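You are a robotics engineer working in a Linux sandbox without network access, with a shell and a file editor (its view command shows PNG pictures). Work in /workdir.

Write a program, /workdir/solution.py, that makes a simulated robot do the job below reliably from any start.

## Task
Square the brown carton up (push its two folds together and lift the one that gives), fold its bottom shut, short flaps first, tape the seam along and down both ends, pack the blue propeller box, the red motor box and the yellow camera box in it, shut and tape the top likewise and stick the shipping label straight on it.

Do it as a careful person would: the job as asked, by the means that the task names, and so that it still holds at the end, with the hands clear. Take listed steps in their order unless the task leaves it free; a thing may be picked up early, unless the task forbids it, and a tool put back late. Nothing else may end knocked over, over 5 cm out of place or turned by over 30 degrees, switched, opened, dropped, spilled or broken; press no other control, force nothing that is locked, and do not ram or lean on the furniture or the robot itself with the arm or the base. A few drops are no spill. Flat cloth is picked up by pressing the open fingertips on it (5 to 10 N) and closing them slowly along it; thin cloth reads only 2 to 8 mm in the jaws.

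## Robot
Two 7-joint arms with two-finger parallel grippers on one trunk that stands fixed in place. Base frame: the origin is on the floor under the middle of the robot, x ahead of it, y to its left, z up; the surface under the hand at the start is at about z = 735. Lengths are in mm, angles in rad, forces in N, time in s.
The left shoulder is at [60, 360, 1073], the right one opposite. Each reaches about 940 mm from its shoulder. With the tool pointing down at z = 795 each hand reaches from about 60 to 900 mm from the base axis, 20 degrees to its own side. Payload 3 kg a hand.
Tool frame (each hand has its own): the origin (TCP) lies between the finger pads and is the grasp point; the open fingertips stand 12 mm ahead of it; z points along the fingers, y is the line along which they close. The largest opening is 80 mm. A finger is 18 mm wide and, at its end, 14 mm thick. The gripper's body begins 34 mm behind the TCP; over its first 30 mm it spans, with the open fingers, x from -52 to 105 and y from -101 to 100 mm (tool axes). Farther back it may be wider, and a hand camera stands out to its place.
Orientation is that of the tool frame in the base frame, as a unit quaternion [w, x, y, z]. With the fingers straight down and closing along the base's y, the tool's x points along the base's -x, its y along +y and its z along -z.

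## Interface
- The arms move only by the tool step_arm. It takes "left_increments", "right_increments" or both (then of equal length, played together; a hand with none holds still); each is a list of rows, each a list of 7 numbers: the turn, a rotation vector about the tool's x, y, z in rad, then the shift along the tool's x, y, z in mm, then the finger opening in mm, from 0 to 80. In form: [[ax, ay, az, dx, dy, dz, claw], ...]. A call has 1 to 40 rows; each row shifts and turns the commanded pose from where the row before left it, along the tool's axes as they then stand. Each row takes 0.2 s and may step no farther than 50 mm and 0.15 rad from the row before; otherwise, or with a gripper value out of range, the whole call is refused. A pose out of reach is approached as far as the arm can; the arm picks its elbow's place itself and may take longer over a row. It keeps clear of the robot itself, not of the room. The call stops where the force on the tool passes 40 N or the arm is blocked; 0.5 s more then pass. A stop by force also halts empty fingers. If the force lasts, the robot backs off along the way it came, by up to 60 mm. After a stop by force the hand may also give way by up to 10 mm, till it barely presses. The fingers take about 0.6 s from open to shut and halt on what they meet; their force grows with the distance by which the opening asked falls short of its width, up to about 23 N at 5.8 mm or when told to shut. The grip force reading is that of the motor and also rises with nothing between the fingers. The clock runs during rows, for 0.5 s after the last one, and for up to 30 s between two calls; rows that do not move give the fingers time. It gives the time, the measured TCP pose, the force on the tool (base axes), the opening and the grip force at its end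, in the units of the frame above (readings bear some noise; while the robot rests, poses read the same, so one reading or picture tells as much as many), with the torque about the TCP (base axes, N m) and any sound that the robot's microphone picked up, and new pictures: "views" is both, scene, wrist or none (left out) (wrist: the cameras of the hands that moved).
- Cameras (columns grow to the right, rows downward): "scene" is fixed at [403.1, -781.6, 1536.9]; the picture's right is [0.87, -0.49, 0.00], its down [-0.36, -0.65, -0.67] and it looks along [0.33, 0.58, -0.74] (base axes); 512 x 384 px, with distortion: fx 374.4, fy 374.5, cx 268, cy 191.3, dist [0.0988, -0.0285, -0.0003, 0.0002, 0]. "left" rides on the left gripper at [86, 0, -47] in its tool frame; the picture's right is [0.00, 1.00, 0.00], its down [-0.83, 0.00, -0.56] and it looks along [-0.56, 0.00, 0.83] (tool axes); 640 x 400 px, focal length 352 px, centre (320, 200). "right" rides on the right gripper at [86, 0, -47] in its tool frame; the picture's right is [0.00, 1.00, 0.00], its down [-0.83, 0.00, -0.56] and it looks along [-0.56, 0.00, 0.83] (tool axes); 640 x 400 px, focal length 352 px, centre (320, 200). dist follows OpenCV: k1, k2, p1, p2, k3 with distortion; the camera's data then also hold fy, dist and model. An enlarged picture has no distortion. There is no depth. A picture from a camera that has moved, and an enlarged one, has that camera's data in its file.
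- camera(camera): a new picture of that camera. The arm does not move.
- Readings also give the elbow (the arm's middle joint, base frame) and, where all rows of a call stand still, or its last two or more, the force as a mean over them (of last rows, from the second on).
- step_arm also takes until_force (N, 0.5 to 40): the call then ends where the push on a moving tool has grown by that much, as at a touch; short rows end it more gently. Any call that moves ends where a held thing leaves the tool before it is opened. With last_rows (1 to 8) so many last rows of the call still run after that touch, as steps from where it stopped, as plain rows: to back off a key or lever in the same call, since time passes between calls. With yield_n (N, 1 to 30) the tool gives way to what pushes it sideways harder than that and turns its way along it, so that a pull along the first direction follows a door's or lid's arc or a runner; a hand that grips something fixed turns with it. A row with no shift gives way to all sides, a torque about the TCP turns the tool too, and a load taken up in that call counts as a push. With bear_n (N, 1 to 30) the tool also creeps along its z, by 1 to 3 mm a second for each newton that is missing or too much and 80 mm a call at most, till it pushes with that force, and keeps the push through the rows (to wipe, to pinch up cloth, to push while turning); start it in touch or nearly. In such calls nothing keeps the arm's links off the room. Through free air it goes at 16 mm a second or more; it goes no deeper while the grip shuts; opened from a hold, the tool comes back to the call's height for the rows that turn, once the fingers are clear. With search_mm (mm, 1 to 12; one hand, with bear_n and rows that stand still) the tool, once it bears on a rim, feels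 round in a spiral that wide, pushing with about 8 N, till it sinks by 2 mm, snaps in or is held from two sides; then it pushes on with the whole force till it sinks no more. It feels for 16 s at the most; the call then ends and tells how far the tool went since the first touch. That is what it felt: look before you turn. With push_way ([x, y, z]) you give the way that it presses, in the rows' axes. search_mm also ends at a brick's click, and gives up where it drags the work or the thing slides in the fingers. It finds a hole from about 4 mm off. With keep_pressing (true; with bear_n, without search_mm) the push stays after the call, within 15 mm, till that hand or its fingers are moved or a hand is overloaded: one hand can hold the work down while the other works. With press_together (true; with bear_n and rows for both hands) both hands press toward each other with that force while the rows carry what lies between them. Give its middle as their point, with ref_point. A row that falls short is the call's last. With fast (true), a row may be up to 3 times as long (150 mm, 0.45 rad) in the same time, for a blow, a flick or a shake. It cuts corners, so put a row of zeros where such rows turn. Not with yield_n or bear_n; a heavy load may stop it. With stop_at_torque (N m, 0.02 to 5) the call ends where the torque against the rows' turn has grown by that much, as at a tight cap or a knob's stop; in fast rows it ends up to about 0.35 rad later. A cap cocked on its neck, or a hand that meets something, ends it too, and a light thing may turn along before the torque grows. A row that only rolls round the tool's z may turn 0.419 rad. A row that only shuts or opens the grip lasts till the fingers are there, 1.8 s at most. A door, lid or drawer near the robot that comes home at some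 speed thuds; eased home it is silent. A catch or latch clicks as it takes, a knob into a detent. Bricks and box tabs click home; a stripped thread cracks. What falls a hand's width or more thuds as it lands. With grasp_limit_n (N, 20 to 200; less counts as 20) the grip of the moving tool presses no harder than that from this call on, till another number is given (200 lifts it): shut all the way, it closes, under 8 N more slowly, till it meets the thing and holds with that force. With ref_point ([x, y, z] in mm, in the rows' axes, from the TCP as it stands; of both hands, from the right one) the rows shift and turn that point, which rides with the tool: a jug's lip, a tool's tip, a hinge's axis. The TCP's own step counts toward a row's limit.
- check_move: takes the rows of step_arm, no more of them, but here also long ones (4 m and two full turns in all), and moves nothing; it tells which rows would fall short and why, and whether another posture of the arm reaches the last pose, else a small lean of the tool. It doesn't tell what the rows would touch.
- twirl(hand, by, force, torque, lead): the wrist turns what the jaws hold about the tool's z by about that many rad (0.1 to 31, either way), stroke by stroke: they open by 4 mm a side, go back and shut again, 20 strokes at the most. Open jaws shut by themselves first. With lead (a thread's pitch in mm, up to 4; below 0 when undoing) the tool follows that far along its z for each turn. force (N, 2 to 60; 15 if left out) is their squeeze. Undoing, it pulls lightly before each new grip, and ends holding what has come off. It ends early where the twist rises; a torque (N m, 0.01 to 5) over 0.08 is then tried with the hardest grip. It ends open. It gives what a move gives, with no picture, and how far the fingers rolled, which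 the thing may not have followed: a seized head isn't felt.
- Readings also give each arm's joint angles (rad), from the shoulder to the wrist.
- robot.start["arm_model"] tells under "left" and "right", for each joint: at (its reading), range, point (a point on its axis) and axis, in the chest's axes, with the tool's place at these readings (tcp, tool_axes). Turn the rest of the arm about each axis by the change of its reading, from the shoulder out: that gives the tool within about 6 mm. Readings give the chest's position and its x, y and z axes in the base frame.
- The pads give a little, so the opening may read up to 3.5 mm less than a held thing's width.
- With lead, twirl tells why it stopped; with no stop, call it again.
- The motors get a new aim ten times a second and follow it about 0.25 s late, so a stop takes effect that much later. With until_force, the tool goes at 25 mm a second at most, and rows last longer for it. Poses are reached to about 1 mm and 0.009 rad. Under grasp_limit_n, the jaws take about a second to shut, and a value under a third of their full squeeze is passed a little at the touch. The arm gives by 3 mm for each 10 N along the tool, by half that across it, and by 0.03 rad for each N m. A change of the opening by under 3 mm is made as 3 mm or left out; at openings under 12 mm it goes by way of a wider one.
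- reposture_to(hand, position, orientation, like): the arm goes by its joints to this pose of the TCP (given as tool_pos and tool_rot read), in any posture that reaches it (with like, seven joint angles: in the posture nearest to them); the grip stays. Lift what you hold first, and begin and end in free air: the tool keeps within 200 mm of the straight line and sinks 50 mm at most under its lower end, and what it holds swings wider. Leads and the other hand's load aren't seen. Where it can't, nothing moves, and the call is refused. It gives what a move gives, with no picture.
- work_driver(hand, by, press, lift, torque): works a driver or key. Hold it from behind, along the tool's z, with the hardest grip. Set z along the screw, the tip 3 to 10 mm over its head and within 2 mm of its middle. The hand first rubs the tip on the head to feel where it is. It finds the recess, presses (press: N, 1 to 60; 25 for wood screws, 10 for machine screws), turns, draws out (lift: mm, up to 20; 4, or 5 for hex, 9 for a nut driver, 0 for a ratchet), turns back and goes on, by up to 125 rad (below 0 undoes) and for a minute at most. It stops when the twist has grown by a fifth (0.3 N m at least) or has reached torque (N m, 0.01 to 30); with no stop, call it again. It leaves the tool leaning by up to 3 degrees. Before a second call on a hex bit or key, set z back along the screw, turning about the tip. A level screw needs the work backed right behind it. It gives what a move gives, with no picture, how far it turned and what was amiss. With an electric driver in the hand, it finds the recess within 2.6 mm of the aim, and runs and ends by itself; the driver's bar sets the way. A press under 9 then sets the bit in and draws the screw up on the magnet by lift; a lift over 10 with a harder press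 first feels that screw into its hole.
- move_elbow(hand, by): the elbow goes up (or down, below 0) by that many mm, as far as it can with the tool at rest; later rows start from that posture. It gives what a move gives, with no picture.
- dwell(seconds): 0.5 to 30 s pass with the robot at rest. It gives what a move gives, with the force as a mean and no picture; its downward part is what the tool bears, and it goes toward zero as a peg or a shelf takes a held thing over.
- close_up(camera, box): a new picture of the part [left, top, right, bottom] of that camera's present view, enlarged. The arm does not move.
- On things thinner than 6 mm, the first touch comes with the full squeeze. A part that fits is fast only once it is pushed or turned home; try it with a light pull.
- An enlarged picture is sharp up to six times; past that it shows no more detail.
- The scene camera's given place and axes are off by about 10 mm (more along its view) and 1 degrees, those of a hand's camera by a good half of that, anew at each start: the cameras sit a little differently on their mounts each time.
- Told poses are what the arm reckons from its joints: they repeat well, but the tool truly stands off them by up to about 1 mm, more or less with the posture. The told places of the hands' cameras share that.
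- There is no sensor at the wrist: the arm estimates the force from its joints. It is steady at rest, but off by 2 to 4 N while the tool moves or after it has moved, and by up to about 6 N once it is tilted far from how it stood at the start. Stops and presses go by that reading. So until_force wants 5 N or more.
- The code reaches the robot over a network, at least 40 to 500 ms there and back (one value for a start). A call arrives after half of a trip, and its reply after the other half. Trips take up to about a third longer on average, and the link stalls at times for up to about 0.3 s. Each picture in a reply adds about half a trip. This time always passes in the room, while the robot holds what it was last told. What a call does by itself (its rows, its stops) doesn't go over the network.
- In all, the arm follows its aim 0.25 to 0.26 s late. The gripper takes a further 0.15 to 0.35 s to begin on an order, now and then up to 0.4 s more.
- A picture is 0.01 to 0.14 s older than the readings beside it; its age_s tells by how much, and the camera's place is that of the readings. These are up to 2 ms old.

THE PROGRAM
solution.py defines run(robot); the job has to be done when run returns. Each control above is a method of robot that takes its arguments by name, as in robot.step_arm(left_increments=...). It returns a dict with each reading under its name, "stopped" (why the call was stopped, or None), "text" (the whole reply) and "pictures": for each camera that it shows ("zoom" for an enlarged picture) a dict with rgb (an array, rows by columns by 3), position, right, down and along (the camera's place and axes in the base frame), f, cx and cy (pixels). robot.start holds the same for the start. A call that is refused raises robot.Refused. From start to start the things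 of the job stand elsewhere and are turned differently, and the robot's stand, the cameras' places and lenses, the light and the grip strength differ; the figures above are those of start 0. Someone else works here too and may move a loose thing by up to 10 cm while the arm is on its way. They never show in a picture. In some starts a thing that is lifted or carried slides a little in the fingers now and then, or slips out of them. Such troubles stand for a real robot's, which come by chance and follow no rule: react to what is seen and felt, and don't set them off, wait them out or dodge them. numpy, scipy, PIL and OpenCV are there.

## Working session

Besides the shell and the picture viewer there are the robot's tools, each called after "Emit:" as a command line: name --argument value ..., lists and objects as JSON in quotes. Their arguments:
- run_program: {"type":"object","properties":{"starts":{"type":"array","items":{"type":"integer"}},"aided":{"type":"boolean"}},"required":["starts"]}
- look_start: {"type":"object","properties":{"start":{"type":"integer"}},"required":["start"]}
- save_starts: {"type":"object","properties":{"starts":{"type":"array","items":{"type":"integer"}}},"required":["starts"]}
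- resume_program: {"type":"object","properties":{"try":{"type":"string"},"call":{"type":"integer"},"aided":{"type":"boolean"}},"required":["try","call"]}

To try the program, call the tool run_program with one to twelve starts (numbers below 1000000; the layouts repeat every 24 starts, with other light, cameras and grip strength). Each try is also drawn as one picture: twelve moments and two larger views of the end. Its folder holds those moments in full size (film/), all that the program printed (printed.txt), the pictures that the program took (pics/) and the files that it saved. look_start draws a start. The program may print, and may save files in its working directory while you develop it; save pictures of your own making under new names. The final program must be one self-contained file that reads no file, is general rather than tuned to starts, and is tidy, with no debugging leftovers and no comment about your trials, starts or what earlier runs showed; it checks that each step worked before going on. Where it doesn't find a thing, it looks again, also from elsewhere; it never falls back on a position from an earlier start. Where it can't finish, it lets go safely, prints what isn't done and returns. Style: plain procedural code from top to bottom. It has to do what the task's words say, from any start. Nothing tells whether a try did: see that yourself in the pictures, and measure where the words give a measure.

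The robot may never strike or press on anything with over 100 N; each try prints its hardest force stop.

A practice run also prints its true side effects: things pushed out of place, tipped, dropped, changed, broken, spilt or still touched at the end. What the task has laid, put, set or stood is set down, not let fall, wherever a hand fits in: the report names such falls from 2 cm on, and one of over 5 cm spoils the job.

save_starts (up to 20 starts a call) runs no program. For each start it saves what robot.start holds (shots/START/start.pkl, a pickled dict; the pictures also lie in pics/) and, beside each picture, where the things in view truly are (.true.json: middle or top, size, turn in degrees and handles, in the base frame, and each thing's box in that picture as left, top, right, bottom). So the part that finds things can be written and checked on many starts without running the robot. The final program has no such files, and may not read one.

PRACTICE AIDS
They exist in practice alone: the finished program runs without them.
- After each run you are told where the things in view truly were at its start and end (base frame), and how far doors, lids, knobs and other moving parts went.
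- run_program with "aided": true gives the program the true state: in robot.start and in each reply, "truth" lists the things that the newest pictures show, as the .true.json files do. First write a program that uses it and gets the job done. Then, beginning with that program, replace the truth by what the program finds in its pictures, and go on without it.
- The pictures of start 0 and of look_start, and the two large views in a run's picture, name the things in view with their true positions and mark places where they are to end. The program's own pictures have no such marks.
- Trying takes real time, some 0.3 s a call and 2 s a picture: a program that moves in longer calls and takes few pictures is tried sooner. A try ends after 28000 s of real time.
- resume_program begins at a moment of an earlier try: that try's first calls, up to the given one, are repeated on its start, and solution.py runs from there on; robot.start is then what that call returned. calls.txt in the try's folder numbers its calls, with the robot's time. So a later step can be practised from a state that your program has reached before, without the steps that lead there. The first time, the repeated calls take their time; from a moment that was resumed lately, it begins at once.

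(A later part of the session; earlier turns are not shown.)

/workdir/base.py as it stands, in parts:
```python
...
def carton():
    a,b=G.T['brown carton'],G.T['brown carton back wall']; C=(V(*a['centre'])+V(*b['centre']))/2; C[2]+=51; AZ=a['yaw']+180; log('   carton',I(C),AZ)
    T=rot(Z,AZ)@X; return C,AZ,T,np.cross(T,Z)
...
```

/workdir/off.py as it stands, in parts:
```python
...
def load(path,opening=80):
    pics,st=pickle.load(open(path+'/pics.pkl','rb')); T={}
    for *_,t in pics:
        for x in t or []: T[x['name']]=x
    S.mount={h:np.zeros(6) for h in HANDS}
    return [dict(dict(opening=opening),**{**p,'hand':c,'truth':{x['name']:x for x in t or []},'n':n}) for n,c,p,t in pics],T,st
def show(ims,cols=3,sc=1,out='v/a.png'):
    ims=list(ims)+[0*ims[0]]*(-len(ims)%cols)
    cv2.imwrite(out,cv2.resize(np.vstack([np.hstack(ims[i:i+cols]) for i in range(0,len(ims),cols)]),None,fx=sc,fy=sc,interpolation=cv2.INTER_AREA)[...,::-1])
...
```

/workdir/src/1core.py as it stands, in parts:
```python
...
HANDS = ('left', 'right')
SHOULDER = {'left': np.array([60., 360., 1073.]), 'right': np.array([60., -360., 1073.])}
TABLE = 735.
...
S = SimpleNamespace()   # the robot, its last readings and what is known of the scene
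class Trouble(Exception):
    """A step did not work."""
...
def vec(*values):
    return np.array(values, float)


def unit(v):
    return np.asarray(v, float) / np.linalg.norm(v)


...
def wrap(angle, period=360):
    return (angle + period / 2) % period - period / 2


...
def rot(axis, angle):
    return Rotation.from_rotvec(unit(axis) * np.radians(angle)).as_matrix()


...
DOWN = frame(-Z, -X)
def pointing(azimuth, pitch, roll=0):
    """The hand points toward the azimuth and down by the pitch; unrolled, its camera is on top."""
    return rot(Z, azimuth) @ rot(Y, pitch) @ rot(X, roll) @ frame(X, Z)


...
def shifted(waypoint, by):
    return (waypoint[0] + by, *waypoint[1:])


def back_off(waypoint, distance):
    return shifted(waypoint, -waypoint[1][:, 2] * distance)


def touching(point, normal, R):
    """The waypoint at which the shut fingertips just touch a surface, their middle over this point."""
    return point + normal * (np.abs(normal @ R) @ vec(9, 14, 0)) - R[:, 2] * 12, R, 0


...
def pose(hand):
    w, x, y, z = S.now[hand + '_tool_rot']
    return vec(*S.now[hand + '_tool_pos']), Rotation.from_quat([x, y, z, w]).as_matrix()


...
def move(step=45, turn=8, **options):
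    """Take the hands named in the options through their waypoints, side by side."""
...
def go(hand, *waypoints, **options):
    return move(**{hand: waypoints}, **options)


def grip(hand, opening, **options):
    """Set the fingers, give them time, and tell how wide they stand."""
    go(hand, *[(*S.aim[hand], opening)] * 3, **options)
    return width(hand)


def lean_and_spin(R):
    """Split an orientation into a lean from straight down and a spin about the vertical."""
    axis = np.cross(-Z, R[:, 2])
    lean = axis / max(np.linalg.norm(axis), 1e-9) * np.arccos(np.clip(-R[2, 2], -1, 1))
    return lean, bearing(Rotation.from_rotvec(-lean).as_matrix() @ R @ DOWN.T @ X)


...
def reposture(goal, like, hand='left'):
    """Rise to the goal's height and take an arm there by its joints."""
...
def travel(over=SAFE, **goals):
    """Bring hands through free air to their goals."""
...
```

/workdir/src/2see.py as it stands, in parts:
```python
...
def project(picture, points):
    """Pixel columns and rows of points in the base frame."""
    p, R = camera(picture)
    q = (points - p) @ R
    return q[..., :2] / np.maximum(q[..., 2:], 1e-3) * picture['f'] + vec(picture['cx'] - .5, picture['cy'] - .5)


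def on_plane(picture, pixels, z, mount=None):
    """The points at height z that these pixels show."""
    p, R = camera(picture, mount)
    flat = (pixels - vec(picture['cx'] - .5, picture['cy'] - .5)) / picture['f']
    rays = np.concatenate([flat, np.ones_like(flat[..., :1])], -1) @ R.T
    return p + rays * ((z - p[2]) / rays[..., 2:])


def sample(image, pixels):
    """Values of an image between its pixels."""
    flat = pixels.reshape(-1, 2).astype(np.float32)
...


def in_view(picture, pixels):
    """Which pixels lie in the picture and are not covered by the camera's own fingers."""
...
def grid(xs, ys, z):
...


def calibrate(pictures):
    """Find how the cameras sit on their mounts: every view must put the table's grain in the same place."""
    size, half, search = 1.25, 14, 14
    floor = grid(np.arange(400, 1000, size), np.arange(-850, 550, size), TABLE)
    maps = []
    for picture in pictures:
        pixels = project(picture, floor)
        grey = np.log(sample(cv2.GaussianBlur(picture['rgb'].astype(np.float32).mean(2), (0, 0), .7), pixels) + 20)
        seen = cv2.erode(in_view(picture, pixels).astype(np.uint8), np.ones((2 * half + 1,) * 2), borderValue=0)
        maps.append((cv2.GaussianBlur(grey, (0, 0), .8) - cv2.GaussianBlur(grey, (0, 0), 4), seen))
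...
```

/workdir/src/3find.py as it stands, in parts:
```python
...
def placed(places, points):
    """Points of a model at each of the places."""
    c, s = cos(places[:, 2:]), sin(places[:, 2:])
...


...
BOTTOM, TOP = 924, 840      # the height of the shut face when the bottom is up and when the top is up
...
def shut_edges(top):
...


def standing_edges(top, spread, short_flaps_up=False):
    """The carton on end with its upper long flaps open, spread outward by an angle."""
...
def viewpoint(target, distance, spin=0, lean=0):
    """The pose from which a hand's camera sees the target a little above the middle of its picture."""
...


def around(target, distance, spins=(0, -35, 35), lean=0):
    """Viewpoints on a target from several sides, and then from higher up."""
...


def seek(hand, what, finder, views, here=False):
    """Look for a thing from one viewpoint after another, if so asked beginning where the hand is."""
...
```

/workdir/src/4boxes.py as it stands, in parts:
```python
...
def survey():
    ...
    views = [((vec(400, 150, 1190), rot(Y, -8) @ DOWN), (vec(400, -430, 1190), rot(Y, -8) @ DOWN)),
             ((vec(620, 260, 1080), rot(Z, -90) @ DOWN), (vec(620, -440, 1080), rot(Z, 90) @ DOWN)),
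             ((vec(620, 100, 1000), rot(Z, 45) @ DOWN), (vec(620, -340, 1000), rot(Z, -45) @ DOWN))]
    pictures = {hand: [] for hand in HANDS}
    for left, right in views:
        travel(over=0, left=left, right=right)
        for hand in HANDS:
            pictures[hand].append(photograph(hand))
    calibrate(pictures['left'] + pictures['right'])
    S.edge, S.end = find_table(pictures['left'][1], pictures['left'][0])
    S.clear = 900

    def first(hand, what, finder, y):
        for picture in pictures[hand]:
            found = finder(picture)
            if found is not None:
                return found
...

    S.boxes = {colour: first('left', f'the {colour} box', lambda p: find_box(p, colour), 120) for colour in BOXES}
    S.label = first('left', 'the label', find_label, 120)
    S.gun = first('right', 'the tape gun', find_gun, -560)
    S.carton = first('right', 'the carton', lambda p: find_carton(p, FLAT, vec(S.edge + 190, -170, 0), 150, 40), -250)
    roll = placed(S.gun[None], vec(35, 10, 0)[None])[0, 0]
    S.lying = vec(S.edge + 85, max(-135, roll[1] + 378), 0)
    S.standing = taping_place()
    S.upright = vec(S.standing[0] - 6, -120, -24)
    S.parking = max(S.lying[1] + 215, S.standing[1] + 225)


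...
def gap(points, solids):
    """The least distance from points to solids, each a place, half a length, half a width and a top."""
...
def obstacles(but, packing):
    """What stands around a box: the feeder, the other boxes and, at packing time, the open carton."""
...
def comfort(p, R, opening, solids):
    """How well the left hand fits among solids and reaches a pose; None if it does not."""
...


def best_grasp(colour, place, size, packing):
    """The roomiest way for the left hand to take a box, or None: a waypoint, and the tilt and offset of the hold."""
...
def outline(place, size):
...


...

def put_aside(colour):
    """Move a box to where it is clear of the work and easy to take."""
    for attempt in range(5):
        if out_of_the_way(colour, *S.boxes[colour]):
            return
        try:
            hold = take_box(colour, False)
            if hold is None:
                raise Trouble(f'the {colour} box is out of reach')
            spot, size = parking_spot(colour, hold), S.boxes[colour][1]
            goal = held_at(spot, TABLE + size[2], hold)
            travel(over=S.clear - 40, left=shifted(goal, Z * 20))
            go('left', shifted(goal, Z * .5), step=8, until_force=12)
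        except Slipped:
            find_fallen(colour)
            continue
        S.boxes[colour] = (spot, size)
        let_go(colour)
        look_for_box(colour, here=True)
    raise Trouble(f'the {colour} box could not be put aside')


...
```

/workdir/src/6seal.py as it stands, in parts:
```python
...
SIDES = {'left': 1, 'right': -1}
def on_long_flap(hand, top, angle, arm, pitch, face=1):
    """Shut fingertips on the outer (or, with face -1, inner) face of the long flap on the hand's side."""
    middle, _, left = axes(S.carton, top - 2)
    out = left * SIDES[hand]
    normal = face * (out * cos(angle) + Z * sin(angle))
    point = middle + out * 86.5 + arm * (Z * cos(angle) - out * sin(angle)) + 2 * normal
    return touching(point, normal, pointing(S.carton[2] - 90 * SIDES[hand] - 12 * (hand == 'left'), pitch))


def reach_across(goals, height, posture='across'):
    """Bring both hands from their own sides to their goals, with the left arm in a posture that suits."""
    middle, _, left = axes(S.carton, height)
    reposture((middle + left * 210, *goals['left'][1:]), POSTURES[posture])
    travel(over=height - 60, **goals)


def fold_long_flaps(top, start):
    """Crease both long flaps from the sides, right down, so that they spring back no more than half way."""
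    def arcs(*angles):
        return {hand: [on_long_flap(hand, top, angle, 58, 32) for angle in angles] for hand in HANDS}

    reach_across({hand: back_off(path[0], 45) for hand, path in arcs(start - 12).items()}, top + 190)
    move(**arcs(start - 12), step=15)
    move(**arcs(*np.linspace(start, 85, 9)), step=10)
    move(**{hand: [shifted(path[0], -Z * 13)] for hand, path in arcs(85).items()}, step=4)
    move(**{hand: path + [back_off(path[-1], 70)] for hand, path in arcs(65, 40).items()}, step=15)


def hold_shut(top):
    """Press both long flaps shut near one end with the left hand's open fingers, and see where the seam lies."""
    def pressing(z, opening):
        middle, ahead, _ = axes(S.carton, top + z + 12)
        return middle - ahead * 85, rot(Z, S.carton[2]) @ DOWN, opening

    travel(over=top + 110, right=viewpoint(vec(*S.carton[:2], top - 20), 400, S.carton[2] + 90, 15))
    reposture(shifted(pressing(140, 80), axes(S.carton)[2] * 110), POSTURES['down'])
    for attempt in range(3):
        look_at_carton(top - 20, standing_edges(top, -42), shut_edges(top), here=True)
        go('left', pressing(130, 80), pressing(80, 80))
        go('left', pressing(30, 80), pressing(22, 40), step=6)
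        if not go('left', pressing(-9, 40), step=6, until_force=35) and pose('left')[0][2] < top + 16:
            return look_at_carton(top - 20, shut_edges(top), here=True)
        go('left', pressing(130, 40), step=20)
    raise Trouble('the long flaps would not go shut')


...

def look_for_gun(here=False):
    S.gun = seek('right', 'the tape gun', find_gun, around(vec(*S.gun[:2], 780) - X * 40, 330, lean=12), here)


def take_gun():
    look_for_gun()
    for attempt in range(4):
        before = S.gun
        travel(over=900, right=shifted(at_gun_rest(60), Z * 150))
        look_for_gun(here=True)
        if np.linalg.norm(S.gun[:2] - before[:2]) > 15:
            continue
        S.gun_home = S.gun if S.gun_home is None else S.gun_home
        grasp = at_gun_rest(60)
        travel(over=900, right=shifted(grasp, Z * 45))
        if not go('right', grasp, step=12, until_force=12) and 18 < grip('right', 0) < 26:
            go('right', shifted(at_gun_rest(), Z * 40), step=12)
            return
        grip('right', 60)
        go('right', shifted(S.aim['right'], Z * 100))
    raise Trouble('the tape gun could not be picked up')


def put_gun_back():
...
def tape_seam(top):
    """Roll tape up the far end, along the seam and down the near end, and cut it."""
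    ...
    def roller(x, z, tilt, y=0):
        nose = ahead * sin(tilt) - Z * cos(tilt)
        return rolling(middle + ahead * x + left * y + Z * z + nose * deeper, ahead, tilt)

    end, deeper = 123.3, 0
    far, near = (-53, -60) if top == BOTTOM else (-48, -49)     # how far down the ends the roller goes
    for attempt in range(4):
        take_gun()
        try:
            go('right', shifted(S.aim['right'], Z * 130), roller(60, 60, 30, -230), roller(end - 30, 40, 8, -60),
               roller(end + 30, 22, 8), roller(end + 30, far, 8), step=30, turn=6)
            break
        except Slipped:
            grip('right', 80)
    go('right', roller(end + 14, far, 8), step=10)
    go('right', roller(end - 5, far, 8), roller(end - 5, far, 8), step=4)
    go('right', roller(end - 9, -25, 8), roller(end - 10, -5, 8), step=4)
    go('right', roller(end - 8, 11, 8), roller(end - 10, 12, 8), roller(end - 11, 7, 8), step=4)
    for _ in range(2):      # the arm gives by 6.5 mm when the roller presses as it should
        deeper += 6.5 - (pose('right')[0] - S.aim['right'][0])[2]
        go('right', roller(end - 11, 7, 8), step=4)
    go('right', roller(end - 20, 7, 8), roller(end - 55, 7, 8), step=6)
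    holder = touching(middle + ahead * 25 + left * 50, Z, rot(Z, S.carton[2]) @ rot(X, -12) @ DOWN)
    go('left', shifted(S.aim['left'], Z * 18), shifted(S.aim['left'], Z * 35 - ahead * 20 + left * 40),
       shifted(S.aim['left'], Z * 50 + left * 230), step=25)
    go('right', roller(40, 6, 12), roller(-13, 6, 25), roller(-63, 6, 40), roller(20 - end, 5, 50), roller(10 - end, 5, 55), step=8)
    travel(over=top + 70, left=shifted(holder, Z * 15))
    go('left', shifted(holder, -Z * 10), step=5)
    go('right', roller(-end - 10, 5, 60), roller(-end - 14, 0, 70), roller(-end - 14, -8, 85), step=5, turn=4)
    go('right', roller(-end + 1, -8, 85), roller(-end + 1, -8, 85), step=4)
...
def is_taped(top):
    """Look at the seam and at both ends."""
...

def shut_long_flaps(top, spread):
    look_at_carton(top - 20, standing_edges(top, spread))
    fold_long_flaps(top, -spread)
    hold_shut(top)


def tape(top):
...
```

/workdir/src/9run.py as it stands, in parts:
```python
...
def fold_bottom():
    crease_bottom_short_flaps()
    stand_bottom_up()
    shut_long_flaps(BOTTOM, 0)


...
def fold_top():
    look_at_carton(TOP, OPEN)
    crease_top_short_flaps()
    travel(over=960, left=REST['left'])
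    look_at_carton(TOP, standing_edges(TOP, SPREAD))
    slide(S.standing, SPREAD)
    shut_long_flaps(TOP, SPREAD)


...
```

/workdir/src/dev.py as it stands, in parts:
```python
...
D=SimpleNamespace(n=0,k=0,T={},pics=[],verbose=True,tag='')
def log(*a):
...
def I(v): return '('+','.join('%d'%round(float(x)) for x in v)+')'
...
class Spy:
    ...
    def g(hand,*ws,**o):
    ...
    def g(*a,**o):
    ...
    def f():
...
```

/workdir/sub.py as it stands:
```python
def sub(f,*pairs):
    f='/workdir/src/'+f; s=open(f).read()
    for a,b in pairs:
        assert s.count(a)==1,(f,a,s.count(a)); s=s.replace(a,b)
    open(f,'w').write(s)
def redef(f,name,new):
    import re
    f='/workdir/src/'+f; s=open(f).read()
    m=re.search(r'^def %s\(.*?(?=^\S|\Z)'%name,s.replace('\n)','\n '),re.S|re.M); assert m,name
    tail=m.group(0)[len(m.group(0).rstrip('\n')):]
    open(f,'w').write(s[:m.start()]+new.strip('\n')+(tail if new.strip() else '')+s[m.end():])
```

```bash
cd /workdir && cat > new_cal.py <<'E'
def table_matches(pictures, search):
    """Spots of the table's grain that two pictures share: their pixels in both, and how sharply each is placed."""
    size, half = 1.25, HALF
    floor = grid(np.arange(400, 1000, size), np.arange(-850, 550, size), TABLE)
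    maps = []
    for picture in pictures:
        pixels = project(picture, floor)
        grey = np.log(sample(cv2.GaussianBlur(picture['rgb'].astype(np.float32).mean(2), (0, 0), .7), pixels) + 20)
        seen = cv2.erode(in_view(picture, pixels).astype(np.uint8), np.ones((2 * half + 1,) * 2), borderValue=0)
        maps.append((cv2.GaussianBlur(grey, (0, 0), .8) - cv2.GaussianBlur(grey, (0, 0), 4), seen))
    pairs = []
    for i, j in zip(*np.triu_indices(len(pictures), 1)):
        (a, seen_a), (b, seen_b) = maps[i], maps[j]
        shared = seen_a & cv2.erode(seen_b, np.ones((2 * search + 1,) * 2), borderValue=0)
        corners = cv2.goodFeaturesToTrack(np.clip(a, -.03, .03), NC, .002, 12, mask=shared, blockSize=15)
        here, there, sharpness = [], [], []
        for c, r in [] if corners is None else corners[:, 0].astype(int):
            reach = half + search
            match = cv2.matchTemplate(b[r - reach:r + reach + 1, c - reach:c + reach + 1],
                                      a[r - half:r + half + 1, c - half:c + half + 1], cv2.TM_CCOEFF_NORMED)
            m, n = np.unravel_index(match.argmax(), match.shape)
            if match.max() > TH and 0 < min(m, n) and max(m, n) < 2 * search:
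                slopes = np.gradient(match[m - 1:m + 2, n - 1:n + 2], edge_order=2)
                bend = -np.array([[g[1, 1] for g in np.gradient(slope)] for slope in slopes]) + np.eye(2) * 1e-3
                if np.linalg.eigvalsh(bend)[0] > 0:
                    peak = np.linalg.solve(bend, [slope[1, 1] for slope in slopes])
                    here.append(floor[r, c])
                    there.append(floor[r, c] + size * vec(*(vec(m, n) - search + peak), 0))
                    sharpness.append(np.linalg.cholesky(bend / np.trace(bend)))
        if here:
            pairs.append(([(pictures[k], project(pictures[k], np.array(spots))) for k, spots in ((i, here), (j, there))],
                          np.array(sharpness)))
    return pairs


def calibrate(pictures):
    """Find how the cameras sit on their mounts: every view must put the table's grain in the same place."""
    def misfit(mounts):
        mount = dict(zip(HANDS, mounts.reshape(2, 6)))
        gaps = [np.subtract(*[on_plane(p, pixels, TABLE, mount[p['hand']])[:, :2] for p, pixels in pair]) for pair, _ in pairs]
        return np.einsum('ni,nij->nj', np.concatenate(gaps), np.concatenate([sharpness for _, sharpness in pairs]))

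    mounts = np.zeros(12)
    for search, scales in PASSES:
        pairs = table_matches(pictures, search)
        for scale in scales:
            weights = 1 / (1 + np.sum(misfit(mounts) ** 2, 1, keepdims=True) / scale ** 2)
            mounts = least_squares(lambda m: np.append(misfit(m) * weights, m * np.tile([PR] * 3 + [10*PR] * 3, 2)),
                                   mounts, max_nfev=3).x
        S.mount = dict(zip(HANDS, mounts.reshape(2, 6)))
    return np.linalg.norm(misfit(mounts),axis=1)
E
cat > t.py <<'E'
exec(open('off.py').read()); old=calibrate; exec(open('new_cal.py').read())
M=pickle.load(open('data/mounts.pkl','rb')); runs=sorted({r for r,_ in M}); L={r:load(r)[0][:6] for r in runs}
def test(fn,tag):
    o=[];t=time.time()
    for r in runs:
        S.mount={h:np.zeros(6) for h in HANDS}; res=fn(L[r])
        for h in HANDS:
            d=S.mount[h]-M[r,h]; o.append([d[0],d[1]*.83+d[2]*.56,-d[1]*.56+d[2]*.83,*d[3:]])
    o=np.array(o); print(tag,'mean',o.mean(0),'sd',o.std(0),'up',o[:,2].round(0).astype(int),len(res),'%.2f %.1fs'%(np.mean(res<.5),(time.time()-t)/len(runs)),flush=True)
test(old,'old')
HALF,NC,TH,PR=14,250,.65,.1
PASSES=[(14,(8,5,3,2,1.5,1,1,.7,.7))]; test(calibrate,'aniso')
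PASSES=[(14,(8,5,3,2,1.5,1,1)),(5,(2,1.5,1,.7,.7,.5,.5))]; test(calibrate,'2pass')
NC,TH=600,.55; test(calibrate,'more')
E
python3 t.py
```

```text
old mean [ 0.19  0.46  1.23  0.03 -0.02 -0.01] sd [0.88 1.17 2.15 0.2  0.13 0.14] up [ 1  1 -1 -4  2  2  2 -3  1  1  2  3  3  5  1  2] 1126 0.09 2.1s
aniso mean [ 0.41  0.29  2.84 -0.01 -0.04  0.08] sd [1.27 2.33 2.64 0.18 0.18 0.23] up [ 1  2  0 -1  2  5  6  7  1 -2  2  3  4  4  7  4] 1125 0.17 2.7s
2pass mean [ 0.23  0.37  3.02 -0.02 -0.03  0.07] sd [1.2  2.3  3.05 0.22 0.17 0.2 ] up [ 1  1  1  0  1  8  7  9  1 -3  2  3  4  4  5  5] 1041 0.21 4.2s
more mean [ 0.56  0.27  2.6  -0.03 -0.05  0.07] sd [2.38 2.27 2.4  0.15 0.26 0.2 ] up [1 1 1 0 2 2 4 6 0 1 2 3 3 5 9 2] 1719 0.28 6.4s
```

```bash
cd /workdir && cat > t.py <<'E'
exec(open('off.py').read()); exec(open('new_cal.py').read())
M=pickle.load(open('data/mounts.pkl','rb')); r='runs/083_start3'; P=load(r)[0][:6]; S.mount={h:M[r,h] for h in HANDS}
HALF,NC,TH,PR=14,250,.65,.1
ims={id(p):p['rgb'].copy() for p in P}
for pair,sh in table_matches(P,14):
    g=np.subtract(*[on_plane(p,px,TABLE)[:,:2] for p,px in pair]); d=np.linalg.norm(np.einsum('ni,nij->nj',g,sh),axis=1)
    for p,px in pair:
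        for u,e in zip(px,d): cv2.circle(ims[id(p)],tuple(u.astype(int)),2,(0,200,0) if e<1.2 else (255,0,0),-1)
show([ims[id(p)] for p in P[::2]+P[1::2]],3,.8)
E
python3 t.py
```

```text
(no output)
```

View /workdir/v/a.png

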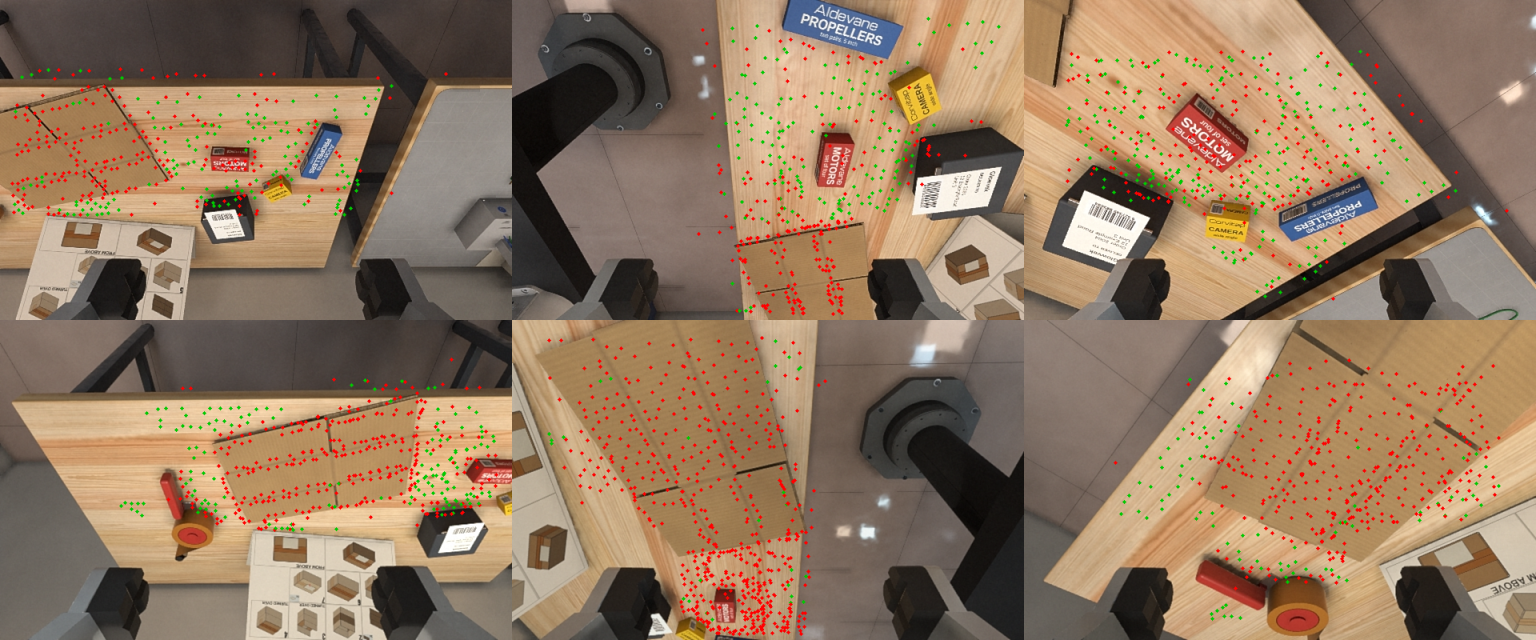

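```bash
cd /workdir && cat > t.py <<'E'
exec(open('off.py').read())
M=pickle.load(open('data/mounts.pkl','rb')); ims=[]
for r,h in(('runs/083_start0','right'),('runs/083_start18','left'),('runs/082_start8','right'),('runs/083_start15','right')):
    P=load(r)[0][:6]; p=[p for p in P if p['hand']==h][2]; S.mount={k:M[r,k] for k in HANDS}
    R=np.column_stack([p['right'],p['down'],p['along']]); Rt=R@np.array([[0,1,0],[-.83,0,-.56],[-.56,0,.83]]); tcp=p['position']-Rt@vec(86,0,-47)
    im=cv2.resize(p['rgb'],None,fx=3,fy=3,interpolation=cv2.INTER_CUBIC); im=(255*(im/255.)**.6).astype(np.uint8)
    for s in(-1,1):
        for x in(-9,9):
            for y in(40,54):
                for z in(12,0):
                    u=(project(p,tcp+Rt@vec(x,s*y,z))+.5)*3; cv2.circle(im,tuple(u.astype(int)),2,(255,0,0) if z else (0,255,0),-1)
    ims.append(im[840:,240:660]); ims.append(im[840:,1260:1680])
show(ims,4,.85)
E
python3 t.py
```

```text
(no output)
```

View /workdir/v/a.png

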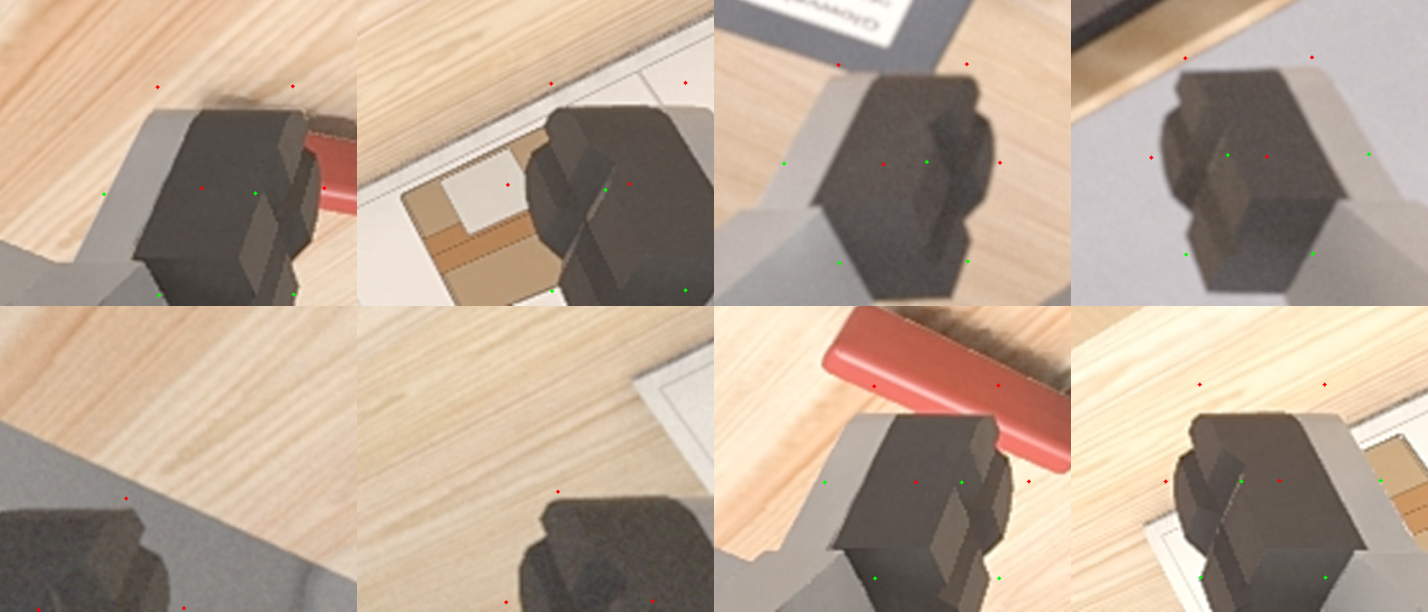

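```bash
cd /workdir && cat > new_cal.py <<'E'
def fingertip_marks(pictures):
    """The row of the open fingertips' top edges and the columns of their inner sides; they are dark in every view."""
    light = np.log(np.max([cv2.GaussianBlur(p['rgb'].astype(np.float32).max(2), (0, 0), .8) for p in pictures], 0) + 20)
    rows, columns, middle = [], [], light.shape[1] // 2
    for side in (-1, 1):
        half = light[240:, middle:] if side > 0 else light[240:, middle - 1::-1]
        dark = cv2.morphologyEx((half < (np.percentile(half, 4) + np.median(half[:, :80])) / 2).astype(np.uint8), cv2.MORPH_OPEN, np.ones((9, 9)))
        _, patches, stats, _ = cv2.connectedComponentsWithStats(dark)
        pad = patches == 1 + np.argmax(stats[1:, cv2.CC_STAT_AREA])
        top = np.argmax(pad.sum(1) > 15)
        inner = np.argmax(pad[top:top + 45].sum(0) > 5)
        rows.append(240 + top)
        columns.append(middle - .5 + side * inner)
    return vec(np.mean(rows), *columns)
E
cat > t.py <<'E'
exec(open('off.py').read()); exec(open('new_cal.py').read())
M=pickle.load(open('data/mounts.pkl','rb')); D=[]
for (r,h),m in M.items():
    P=[p for p in load(r)[0][:6] if p['hand']==h]; D.append((P[0],m,fingertip_marks(P)))
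def pred(p,m,c):
    q=(np.array([(0,c[0],92),(-40,38,c[1]),(40,38,c[1])])-m[:3])@Rotation.from_rotvec(np.radians(m[3:])).as_matrix()
    u=q[:,:2]/q[:,2:]*p['f']+vec(p['cx']-.5,p['cy']-.5); return vec(u[0,1],u[1,0],u[2,0])
c=least_squares(lambda c:np.concatenate([pred(p,m,c)-k for p,m,k in D]),[31,94],loss='soft_l1').x; print(c)
for p,m,k in D: e=pred(p,m,c)-k; print(round(p['f']),k,e.round(0),round((e[2]-e[1])/3.1,1))
E
python3 t.py
```

```text
[32.51 99.16]
352 [307.  189.5 463.5] [ 2. -3. -1.] 0.4
352 [322.5 204.5 485.5] [-3. -1. -2.] -0.2
352 [326.5 178.5 452.5] [ 3. -2.  2.] 1.2
352 [339.  152.5 464.5] [-2.  2. -2.] -1.5
352 [324.  181.5 444.5] [-1. -1. -2.] -0.3
352 [309.  185.5 464.5] [ 0.  2. -1.] -1.2
352 [313.  179.5 459.5] [-0. -1.  2.] 1.1
352 [338.  190.5 468.5] [-7.  2.  1.] -0.3
352 [296.5 191.5 461.5] [1. 1. 4.] 1.2
352 [322.5 195.5 460.5] [-6.  4. -0.] -1.4
352 [309.  189.5 455.5] [ 0. -2. -1.] 0.3
352 [342.  153.5 427.5] [-7.  5.  3.] -0.6
352 [337.5 196.5 501.5] [ 1. -2. -1.] 0.3
352 [357.5 145.5 483.5] [ 4. -0. -0.] 0.0
352 [341.  176.5 479.5] [ 3. -3.  1.] 1.1
352 [319.  179.5 453.5] [-1.  3.  2.] -0.2
```

```bash
cd /workdir && python3 - <<'E'
from sub import *
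new=open('new_cal.py').read().replace("""        dark = cv2.morphologyEx((half < (np.percentile(half, 4) + np.median(half[:, :80])) / 2).astype(np.uint8), cv2.MORPH_OPEN, np.ones((9, 9)))
        _, patches, stats, _ = cv2.connectedComponentsWithStats(dark)
""","""        dark = (half < (np.percentile(half, 4) + np.median(half[:, :80])) / 2).astype(np.uint8)
        _, patches, stats, _ = cv2.connectedComponentsWithStats(cv2.morphologyEx(dark, cv2.MORPH_OPEN, np.ones((9, 9))))
""").replace("def fingertip_marks","FINGERTIPS = np.array([(0, 32.5, 92), (-40, 38, 99.2), (40, 38, 99.2)])     # those marks, in the camera's axes\n\n\ndef fingertip_marks")
a,b=new.split('\n\n\n',1); new=b.rstrip()+'\n\n\n'+a+'\n\n\n'
sub('2see.py',("def calibrate(pictures):\n    \"\"\"Find how the cameras sit on their mounts: every view must put the table's grain in the same place.\"\"\"\n",
 new+"def table_matches(pictures):\n    \"\"\"For pairs of pictures, the pixels at which both show the same spots of the table's grain.\"\"\"\n"))
s=open('src/2see.py').read(); s=s[:s.index("\n    def misfit(mounts):")]+'''    return pairs


def calibrate(views):
    """Find how the cameras sit on their mounts, from their own fingertips and from the table's grain."""
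    pairs = table_matches(views['left'] + views['right'])
    marks = {hand: fingertip_marks(views[hand]) for hand in HANDS}

    def misfit(mounts):
        mount = dict(zip(HANDS, mounts.reshape(2, 6)))
        gaps = [np.subtract(*[on_plane(p, pixels, TABLE, mount[p['hand']])[:, :2] for p, pixels in pair]) for pair in pairs]
        for hand, m in mount.items():
            p, q = views[hand][0], (FINGERTIPS - m[:3]) @ Rotation.from_rotvec(np.radians(m[3:])).as_matrix()
            pixels = q[:, :2] / q[:, 2:] * p['f'] + vec(p['cx'] - .5, p['cy'] - .5)
            gaps += [np.outer(pixels[(0, 1, 2), (1, 0, 0)] - marks[hand], (.12, 0))]
        return np.concatenate(gaps)

    mounts = np.zeros(12)
    for scale in (8, 5, 3, 2, 1.5, 1, 1, .7, .7):
        weights = 1 / (1 + np.sum(misfit(mounts) ** 2, 1, keepdims=True) / scale ** 2)
        weights[-6:] *= FW
        mounts = least_squares(lambda m: np.append(misfit(m) * weights, m * np.tile([.2] * 3 + [2] * 3, 2)),
                               mounts, max_nfev=3).x
    S.mount = dict(zip(HANDS, mounts.reshape(2, 6)))
'''
open('src/2see.py','w').write(s)
sub('4boxes.py',("calibrate(pictures['left'] + pictures['right'])","calibrate(pictures)"))
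E
cat > t.py <<'E'
exec(open('off.py').read())
M=pickle.load(open('data/mounts.pkl','rb')); runs=sorted({r for r,_ in M}); L={r:load(r)[0][:6] for r in runs}
def test(tag):
    o=[];t=time.time()
    for r in runs:
        S.mount={h:np.zeros(6) for h in HANDS}; calibrate({h:[p for p in L[r] if p['hand']==h] for h in HANDS})
        for h in HANDS:
            d=S.mount[h]-M[r,h]; o.append([d[0],d[1]*.83+d[2]*.56,-d[1]*.56+d[2]*.83,*d[3:]])
    o=np.array(o); print(tag,'mean',o.mean(0),'sd',o.std(0),'max',np.abs(o).max(0),flush=True)
for FW in(0,15,40,100): test(FW)
E
python3 t.py
```

```text
0 mean [ 0.21  0.32  1.12  0.02 -0.02 -0.01] sd [0.86 1.16 2.64 0.18 0.12 0.13] max [2.38 2.8  7.02 0.63 0.3  0.31]
15 mean [ 0.1   0.1   0.28  0.06 -0.02  0.04] sd [0.64 0.68 1.09 0.24 0.09 0.15] max [1.07 1.69 2.26 0.77 0.18 0.57]
40 mean [ 0.14 -0.07  0.14  0.05 -0.02  0.04] sd [0.62 0.73 1.1  0.23 0.08 0.13] max [1.14 1.89 2.26 0.73 0.16 0.37]
100 mean [ 0.16 -0.12  0.12  0.05 -0.03  0.05] sd [0.61 0.75 1.09 0.19 0.09 0.15] max [1.18 1.73 2.28 0.56 0.2  0.39]
```

```bash
cd /workdir && python3 - <<'E'
from sub import *
sub('2see.py',("*= FW","*= 40"))
sub('6seal.py',("pointing(S.carton[2] - 90 * SIDES[hand] - 12 * (hand == 'left'), pitch))","pointing(azimuth, pitch))"),
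("    return touching(point, normal, pointing(","    azimuth = min(S.carton[2], 12) - 90 if hand == 'left' else S.carton[2] + 90\n    return touching(point, normal, pointing("),
("    reposture((middle + left * 210, *goals","    reposture((np.minimum(middle + left * 210, (660, 400, height)), *goals"),
("""    for attempt in range(4):
        take_gun()
        try:
            go('right', shifted(S.aim['right'], Z * 130), roller(60, 60, 30, -230), roller(end - 30, 40, 8, -60),
               roller(end + 30, 22, 8), roller(end + 30, far, 8), step=30, turn=6)
            break
        except Slipped:
            grip('right', 80)
""","""    go('right', shifted(S.aim['right'], Z * 130), roller(60, 60, 30, -230), roller(end - 30, 40, 8, -60),
       roller(end + 30, 22, 8), roller(end + 30, far, 8), step=30, turn=6)
"""),
("roller(end - 8, 11, 8), roller(end - 10, 12, 8), roller(end - 11, 7, 8), step=4)","roller(end - 10, 8, 8), roller(end - 10, 19, 8), roller(end - 24, 19, 8), roller(end - 24, 7, 8), step=4)"),
("        go('right', roller(end - 11, 7, 8), step=4)","        go('right', roller(end - 24, 7, 8), step=4)"),
("roller(end - 20, 7, 8), roller(end - 55, 7, 8)","roller(end - 55, 7, 8)"),
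("    look_at_carton(top - 20, shut_edges(top), here=True)\n    middle","    look_at_carton(top - 20, standing_edges(top, -42), shut_edges(top), here=True)\n    middle"),
("    fold_long_flaps(top, -spread)\n    hold_shut(top)\n","    fold_long_flaps(top, -spread)\n"),
("def shut_long_flaps(top, spread):\n    look_at_carton(top - 20, standing_edges(top, spread))\n    fold_long_flaps(top, -spread)\n\n\n",""),
("def fold_long_flaps(top, start):","def fold_long_flaps(top, spread):"),
("    reach_across({hand: back_off(path[0], 45) for hand, path in arcs(start - 12).items()}, top + 190)\n    move(**arcs(start - 12), step=15)\n    move(**arcs(*np.linspace(start, 85, 9)), step=10)",
 "    look_at_carton(top - 20, standing_edges(top, spread))\n    reach_across({hand: back_off(path[0], 45) for hand, path in arcs(-spread - 12).items()}, top + 190)\n    move(**arcs(-spread - 12), step=15)\n    move(**arcs(*np.linspace(-spread, 85, 9)), step=10)"),
)
sub('9run.py',("shut_long_flaps(BOTTOM","fold_long_flaps(BOTTOM"),("shut_long_flaps(TOP","fold_long_flaps(TOP"))
redef('6seal.py','look_for_gun','''
def look_for_gun(here=False):
    """Look where the gun was last, and then over the right of the table."""
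    views = around(vec(*S.gun[:2], 780) - X * 40, 330, lean=12)
    views += [viewpoint(vec(S.edge + 200, y, TABLE), 480, spin) for y, spin in ((-550, 0), (-350, 60), (-750, -45))]
    S.gun = seek('right', 'the tape gun', find_gun, views, here)
''')
redef('6seal.py','tape','''
def lose_gun():
    """Open the hand that the gun has slipped from; the gun lies somewhere below it."""
    S.gun = vec(*(pose('right')[0] - pose('right')[1] @ X * 40)[:2], S.gun[2])
    grip('right', 80)


def tape(top):
    """Hold the long flaps shut and tape them, until the tape is seen to lie as it should."""
    for attempt in range(5):
        hold_shut(top)
        try:
            take_gun()
            tape_seam(top)
            put_gun_back()
        except Slipped:
            lose_gun()
        if is_taped(top):
            return tidy_gun()
    raise Trouble('the tape did not take')


def tidy_gun():
    """See that the gun lies where it was found."""
    for attempt in range(4):
        look_for_gun()
        if np.linalg.norm(S.gun[:2] - S.gun_home[:2]) < 25 and abs(wrap(S.gun[2] - S.gun_home[2])) < 15:
            return
        try:
            take_gun()
            put_gun_back()
        except Slipped:
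            lose_gun()
    raise Trouble('the tape gun could not be put back')
''')
sub('4boxes.py',("vec(S.standing[0] - 6, -120, -24)","vec(min(S.standing[0] - 6, max(S.edge + 85, 630)), -120, -24)"),
("""            if hold is None:
                raise Trouble(f'the {colour} box is out of reach')
""","""            if hold is None:
                nudge(colour)
                continue
"""),
("def put_aside(colour):","""def nudge(colour):
    \"\"\"Press the shut fingertips on a box that the hand cannot get round, and draw it to where it can.\"\"\"
    look_for_box(colour)
    (place, size), solids, options = S.boxes[colour], obstacles(colour, False), []
    top = vec(*place[:2], TABLE + size[2])
    outward = np.cross(Z, unit((top - SHOULDER['left']) * (1, 1, 0)))
    for way in [rot(Z, angle) @ X * length for angle in range(0, 360, 30) for length in (40, 70, 100)]:
        path = np.vstack([outline(place + way * share, size) for share in (.3, .6, 1)])
        if (gap(path, solids) > 3 and path[:, 0].min() > S.edge + 10 and path[:, 1].max() < S.end - 10
                and best_grasp(colour, place + way * .7, size, False)):
            for R in [rot(outward, -lean) @ rot(Z, spin) @ DOWN for spin in range(-180, 180, 15) for lean in (0, 12)]:
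                p = touching(top - unit(way) * 6, Z, R)[0] - Z * 5
                scores = [comfort(p + way * share, R, 0, solids) for share in (0, .5, 1)]
                if None not in scores:
                    options.append((min(scores) + min(gap(path, solids), 15) - np.linalg.norm(way) / 10, (p, R, 0), way))
    if not options:
        raise Trouble(f'the {colour} box is out of reach')
    _, pressing, way = max(options, key=lambda option: option[0])
    travel(over=S.clear, left=shifted(pressing, Z * 25))
    go('left', pressing, shifted(pressing, way), shifted(pressing, way + Z * 25), step=7)
    look_for_box(colour)


def put_aside(colour):"""),
("""    for attempt in range(5):
        if out_of_the_way""","""    for attempt in range(7):
        if out_of_the_way"""))
E
cat >> src/dev.py <<'E'
_look=look_at_carton
def look_at_carton(*a,**k):
    n=len(D.pics); _look(*a,**k); T={t['name']:t for t in D.pics[-1][3] or []}; f,b=T.get('brown carton'),T.get('brown carton back wall')
    log('   look q%.2f n%d'%(S.q,len(D.pics)-n),I(S.carton),'err '+I(S.carton-vec(*np.add(f['centre'],b['centre'])[:2]/2,S.carton[2]+wrap(f['yaw']-S.carton[2],180))) if f and b else '')
E
cat > t.py <<'E'
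exec(open('off.py').read())
for r,c in(('083_start2','yellow'),('083_start5','blue')):
    P,T,st=load('runs/'+r); vars(S).update(st)
    look_for_box=lambda c:0; travel=lambda **k:print(k['left'][0],lean_and_spin(k['left'][1])); go=lambda h,*w,**k:print(w[1][0]-w[0][0])
    t=time.time(); print(S.boxes[c],S.label); nudge(c); print(time.time()-t)
E
python3 t.py; grep -h "^edge" runs/083_start{1,18,5}/log.txt | cut -c1-200; python3 - <<'E'
exec(open('/workdir/off.py').read())
for s in(0,1,4,18):
    P,T,st=load('/workdir/runs/083_start%d'%s); print(s,st['gun_home'],pickle.load(open('/workdir/runs/083_start%d/mark_survey.pkl'%s,'rb'))[0]['gun'],st['standing'])
E
```

```text
(array([718.82, 127.5 ,  80.23]), (60, 45, 35)) [825.46 158.43   3.62]
[716.46 134.33 805.2 ] (array([-0.07, -0.2 ,  0.  ]), np.float64(-75.0))
[  0. -40.   0.]
1.99849271774292
(array([734.65,   3.39, -72.78]), (140, 40, 30)) [846.09  40.5  -12.23]
[737.64   1.55 799.21] (array([-0.1 , -0.19,  0.  ]), np.float64(-14.999999999999998))
[-34.64  20.     0.  ]
3.441451072692871
edge 560 end 396.0 blue (660,211,-57) [-0.1  1.1  0.4] red (752,33,-53) [-0.1  0.7  0.7] yellow (622,-4,-21) [1.  1.5 0.6] label [-0.9  0.2 -0. ] gun (780,-615,-9) [ 2.7 -2.2 -0.2]
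edge 560 end 396.0 blue (630,274,90) [ -0.4 -30.3   0.3] red (717,336,90) [ 0.2 -1.2  0.5] yellow (824,334,-90) [ 0.  -0.9 -0.3] label [-0.9  0.2 -0. ] gun (780,-615,-9) [ 2.7 -2.2 -0.2]
edge 510 end 346.0 blue (753,-64,4) [-1.6 -0.2 -1.1] red (723,119,86) [-0.9 -0.6  1. ] yellow (630,44,-6) [-1.9 -0.3 -0.4] label [-1.5 -1.2 -0.5] gun (815,-598,31) [-2.4  1.9  0.2]
edge 510 end 346.0 blue (805,255,-90) [  0.  -28.9  -0.2] red (712,270,89) [ 0.3  0.  -0. ] yellow (610,268,-90) [-0.1  0.2  0.3] label [-1.5 -1.2 -0.5] gun (815,-598,31) [-2.4  1.9  0.2]
edge 508 end 348.0 blue (735,3,-73) [0.7 1.4 0.2] red (630,151,80) [-0.2  0.3  0.6] yellow (589,17,60) [0.7 0.2 1.5] label [0.1 1.5 0.8] gun (795,-648,5) [ 3.9  4.3 -0.1]
0 [ 817.83 -650.3    26.6 ] [ 816.72 -648.08   26.84] [ 634. -150.   16.]
1 [ 778.15 -614.94   -8.69] [ 779.65 -615.23   -9.23] [ 670. -140.    8.]
4 [ 802.58 -517.34   -3.66] [ 802.43 -515.28   -4.08] [ 634. -140.   16.]
18 [ 816.9 -599.7   31.1] [ 814.6  -598.08   31.23] [ 634. -150.   16.]
```

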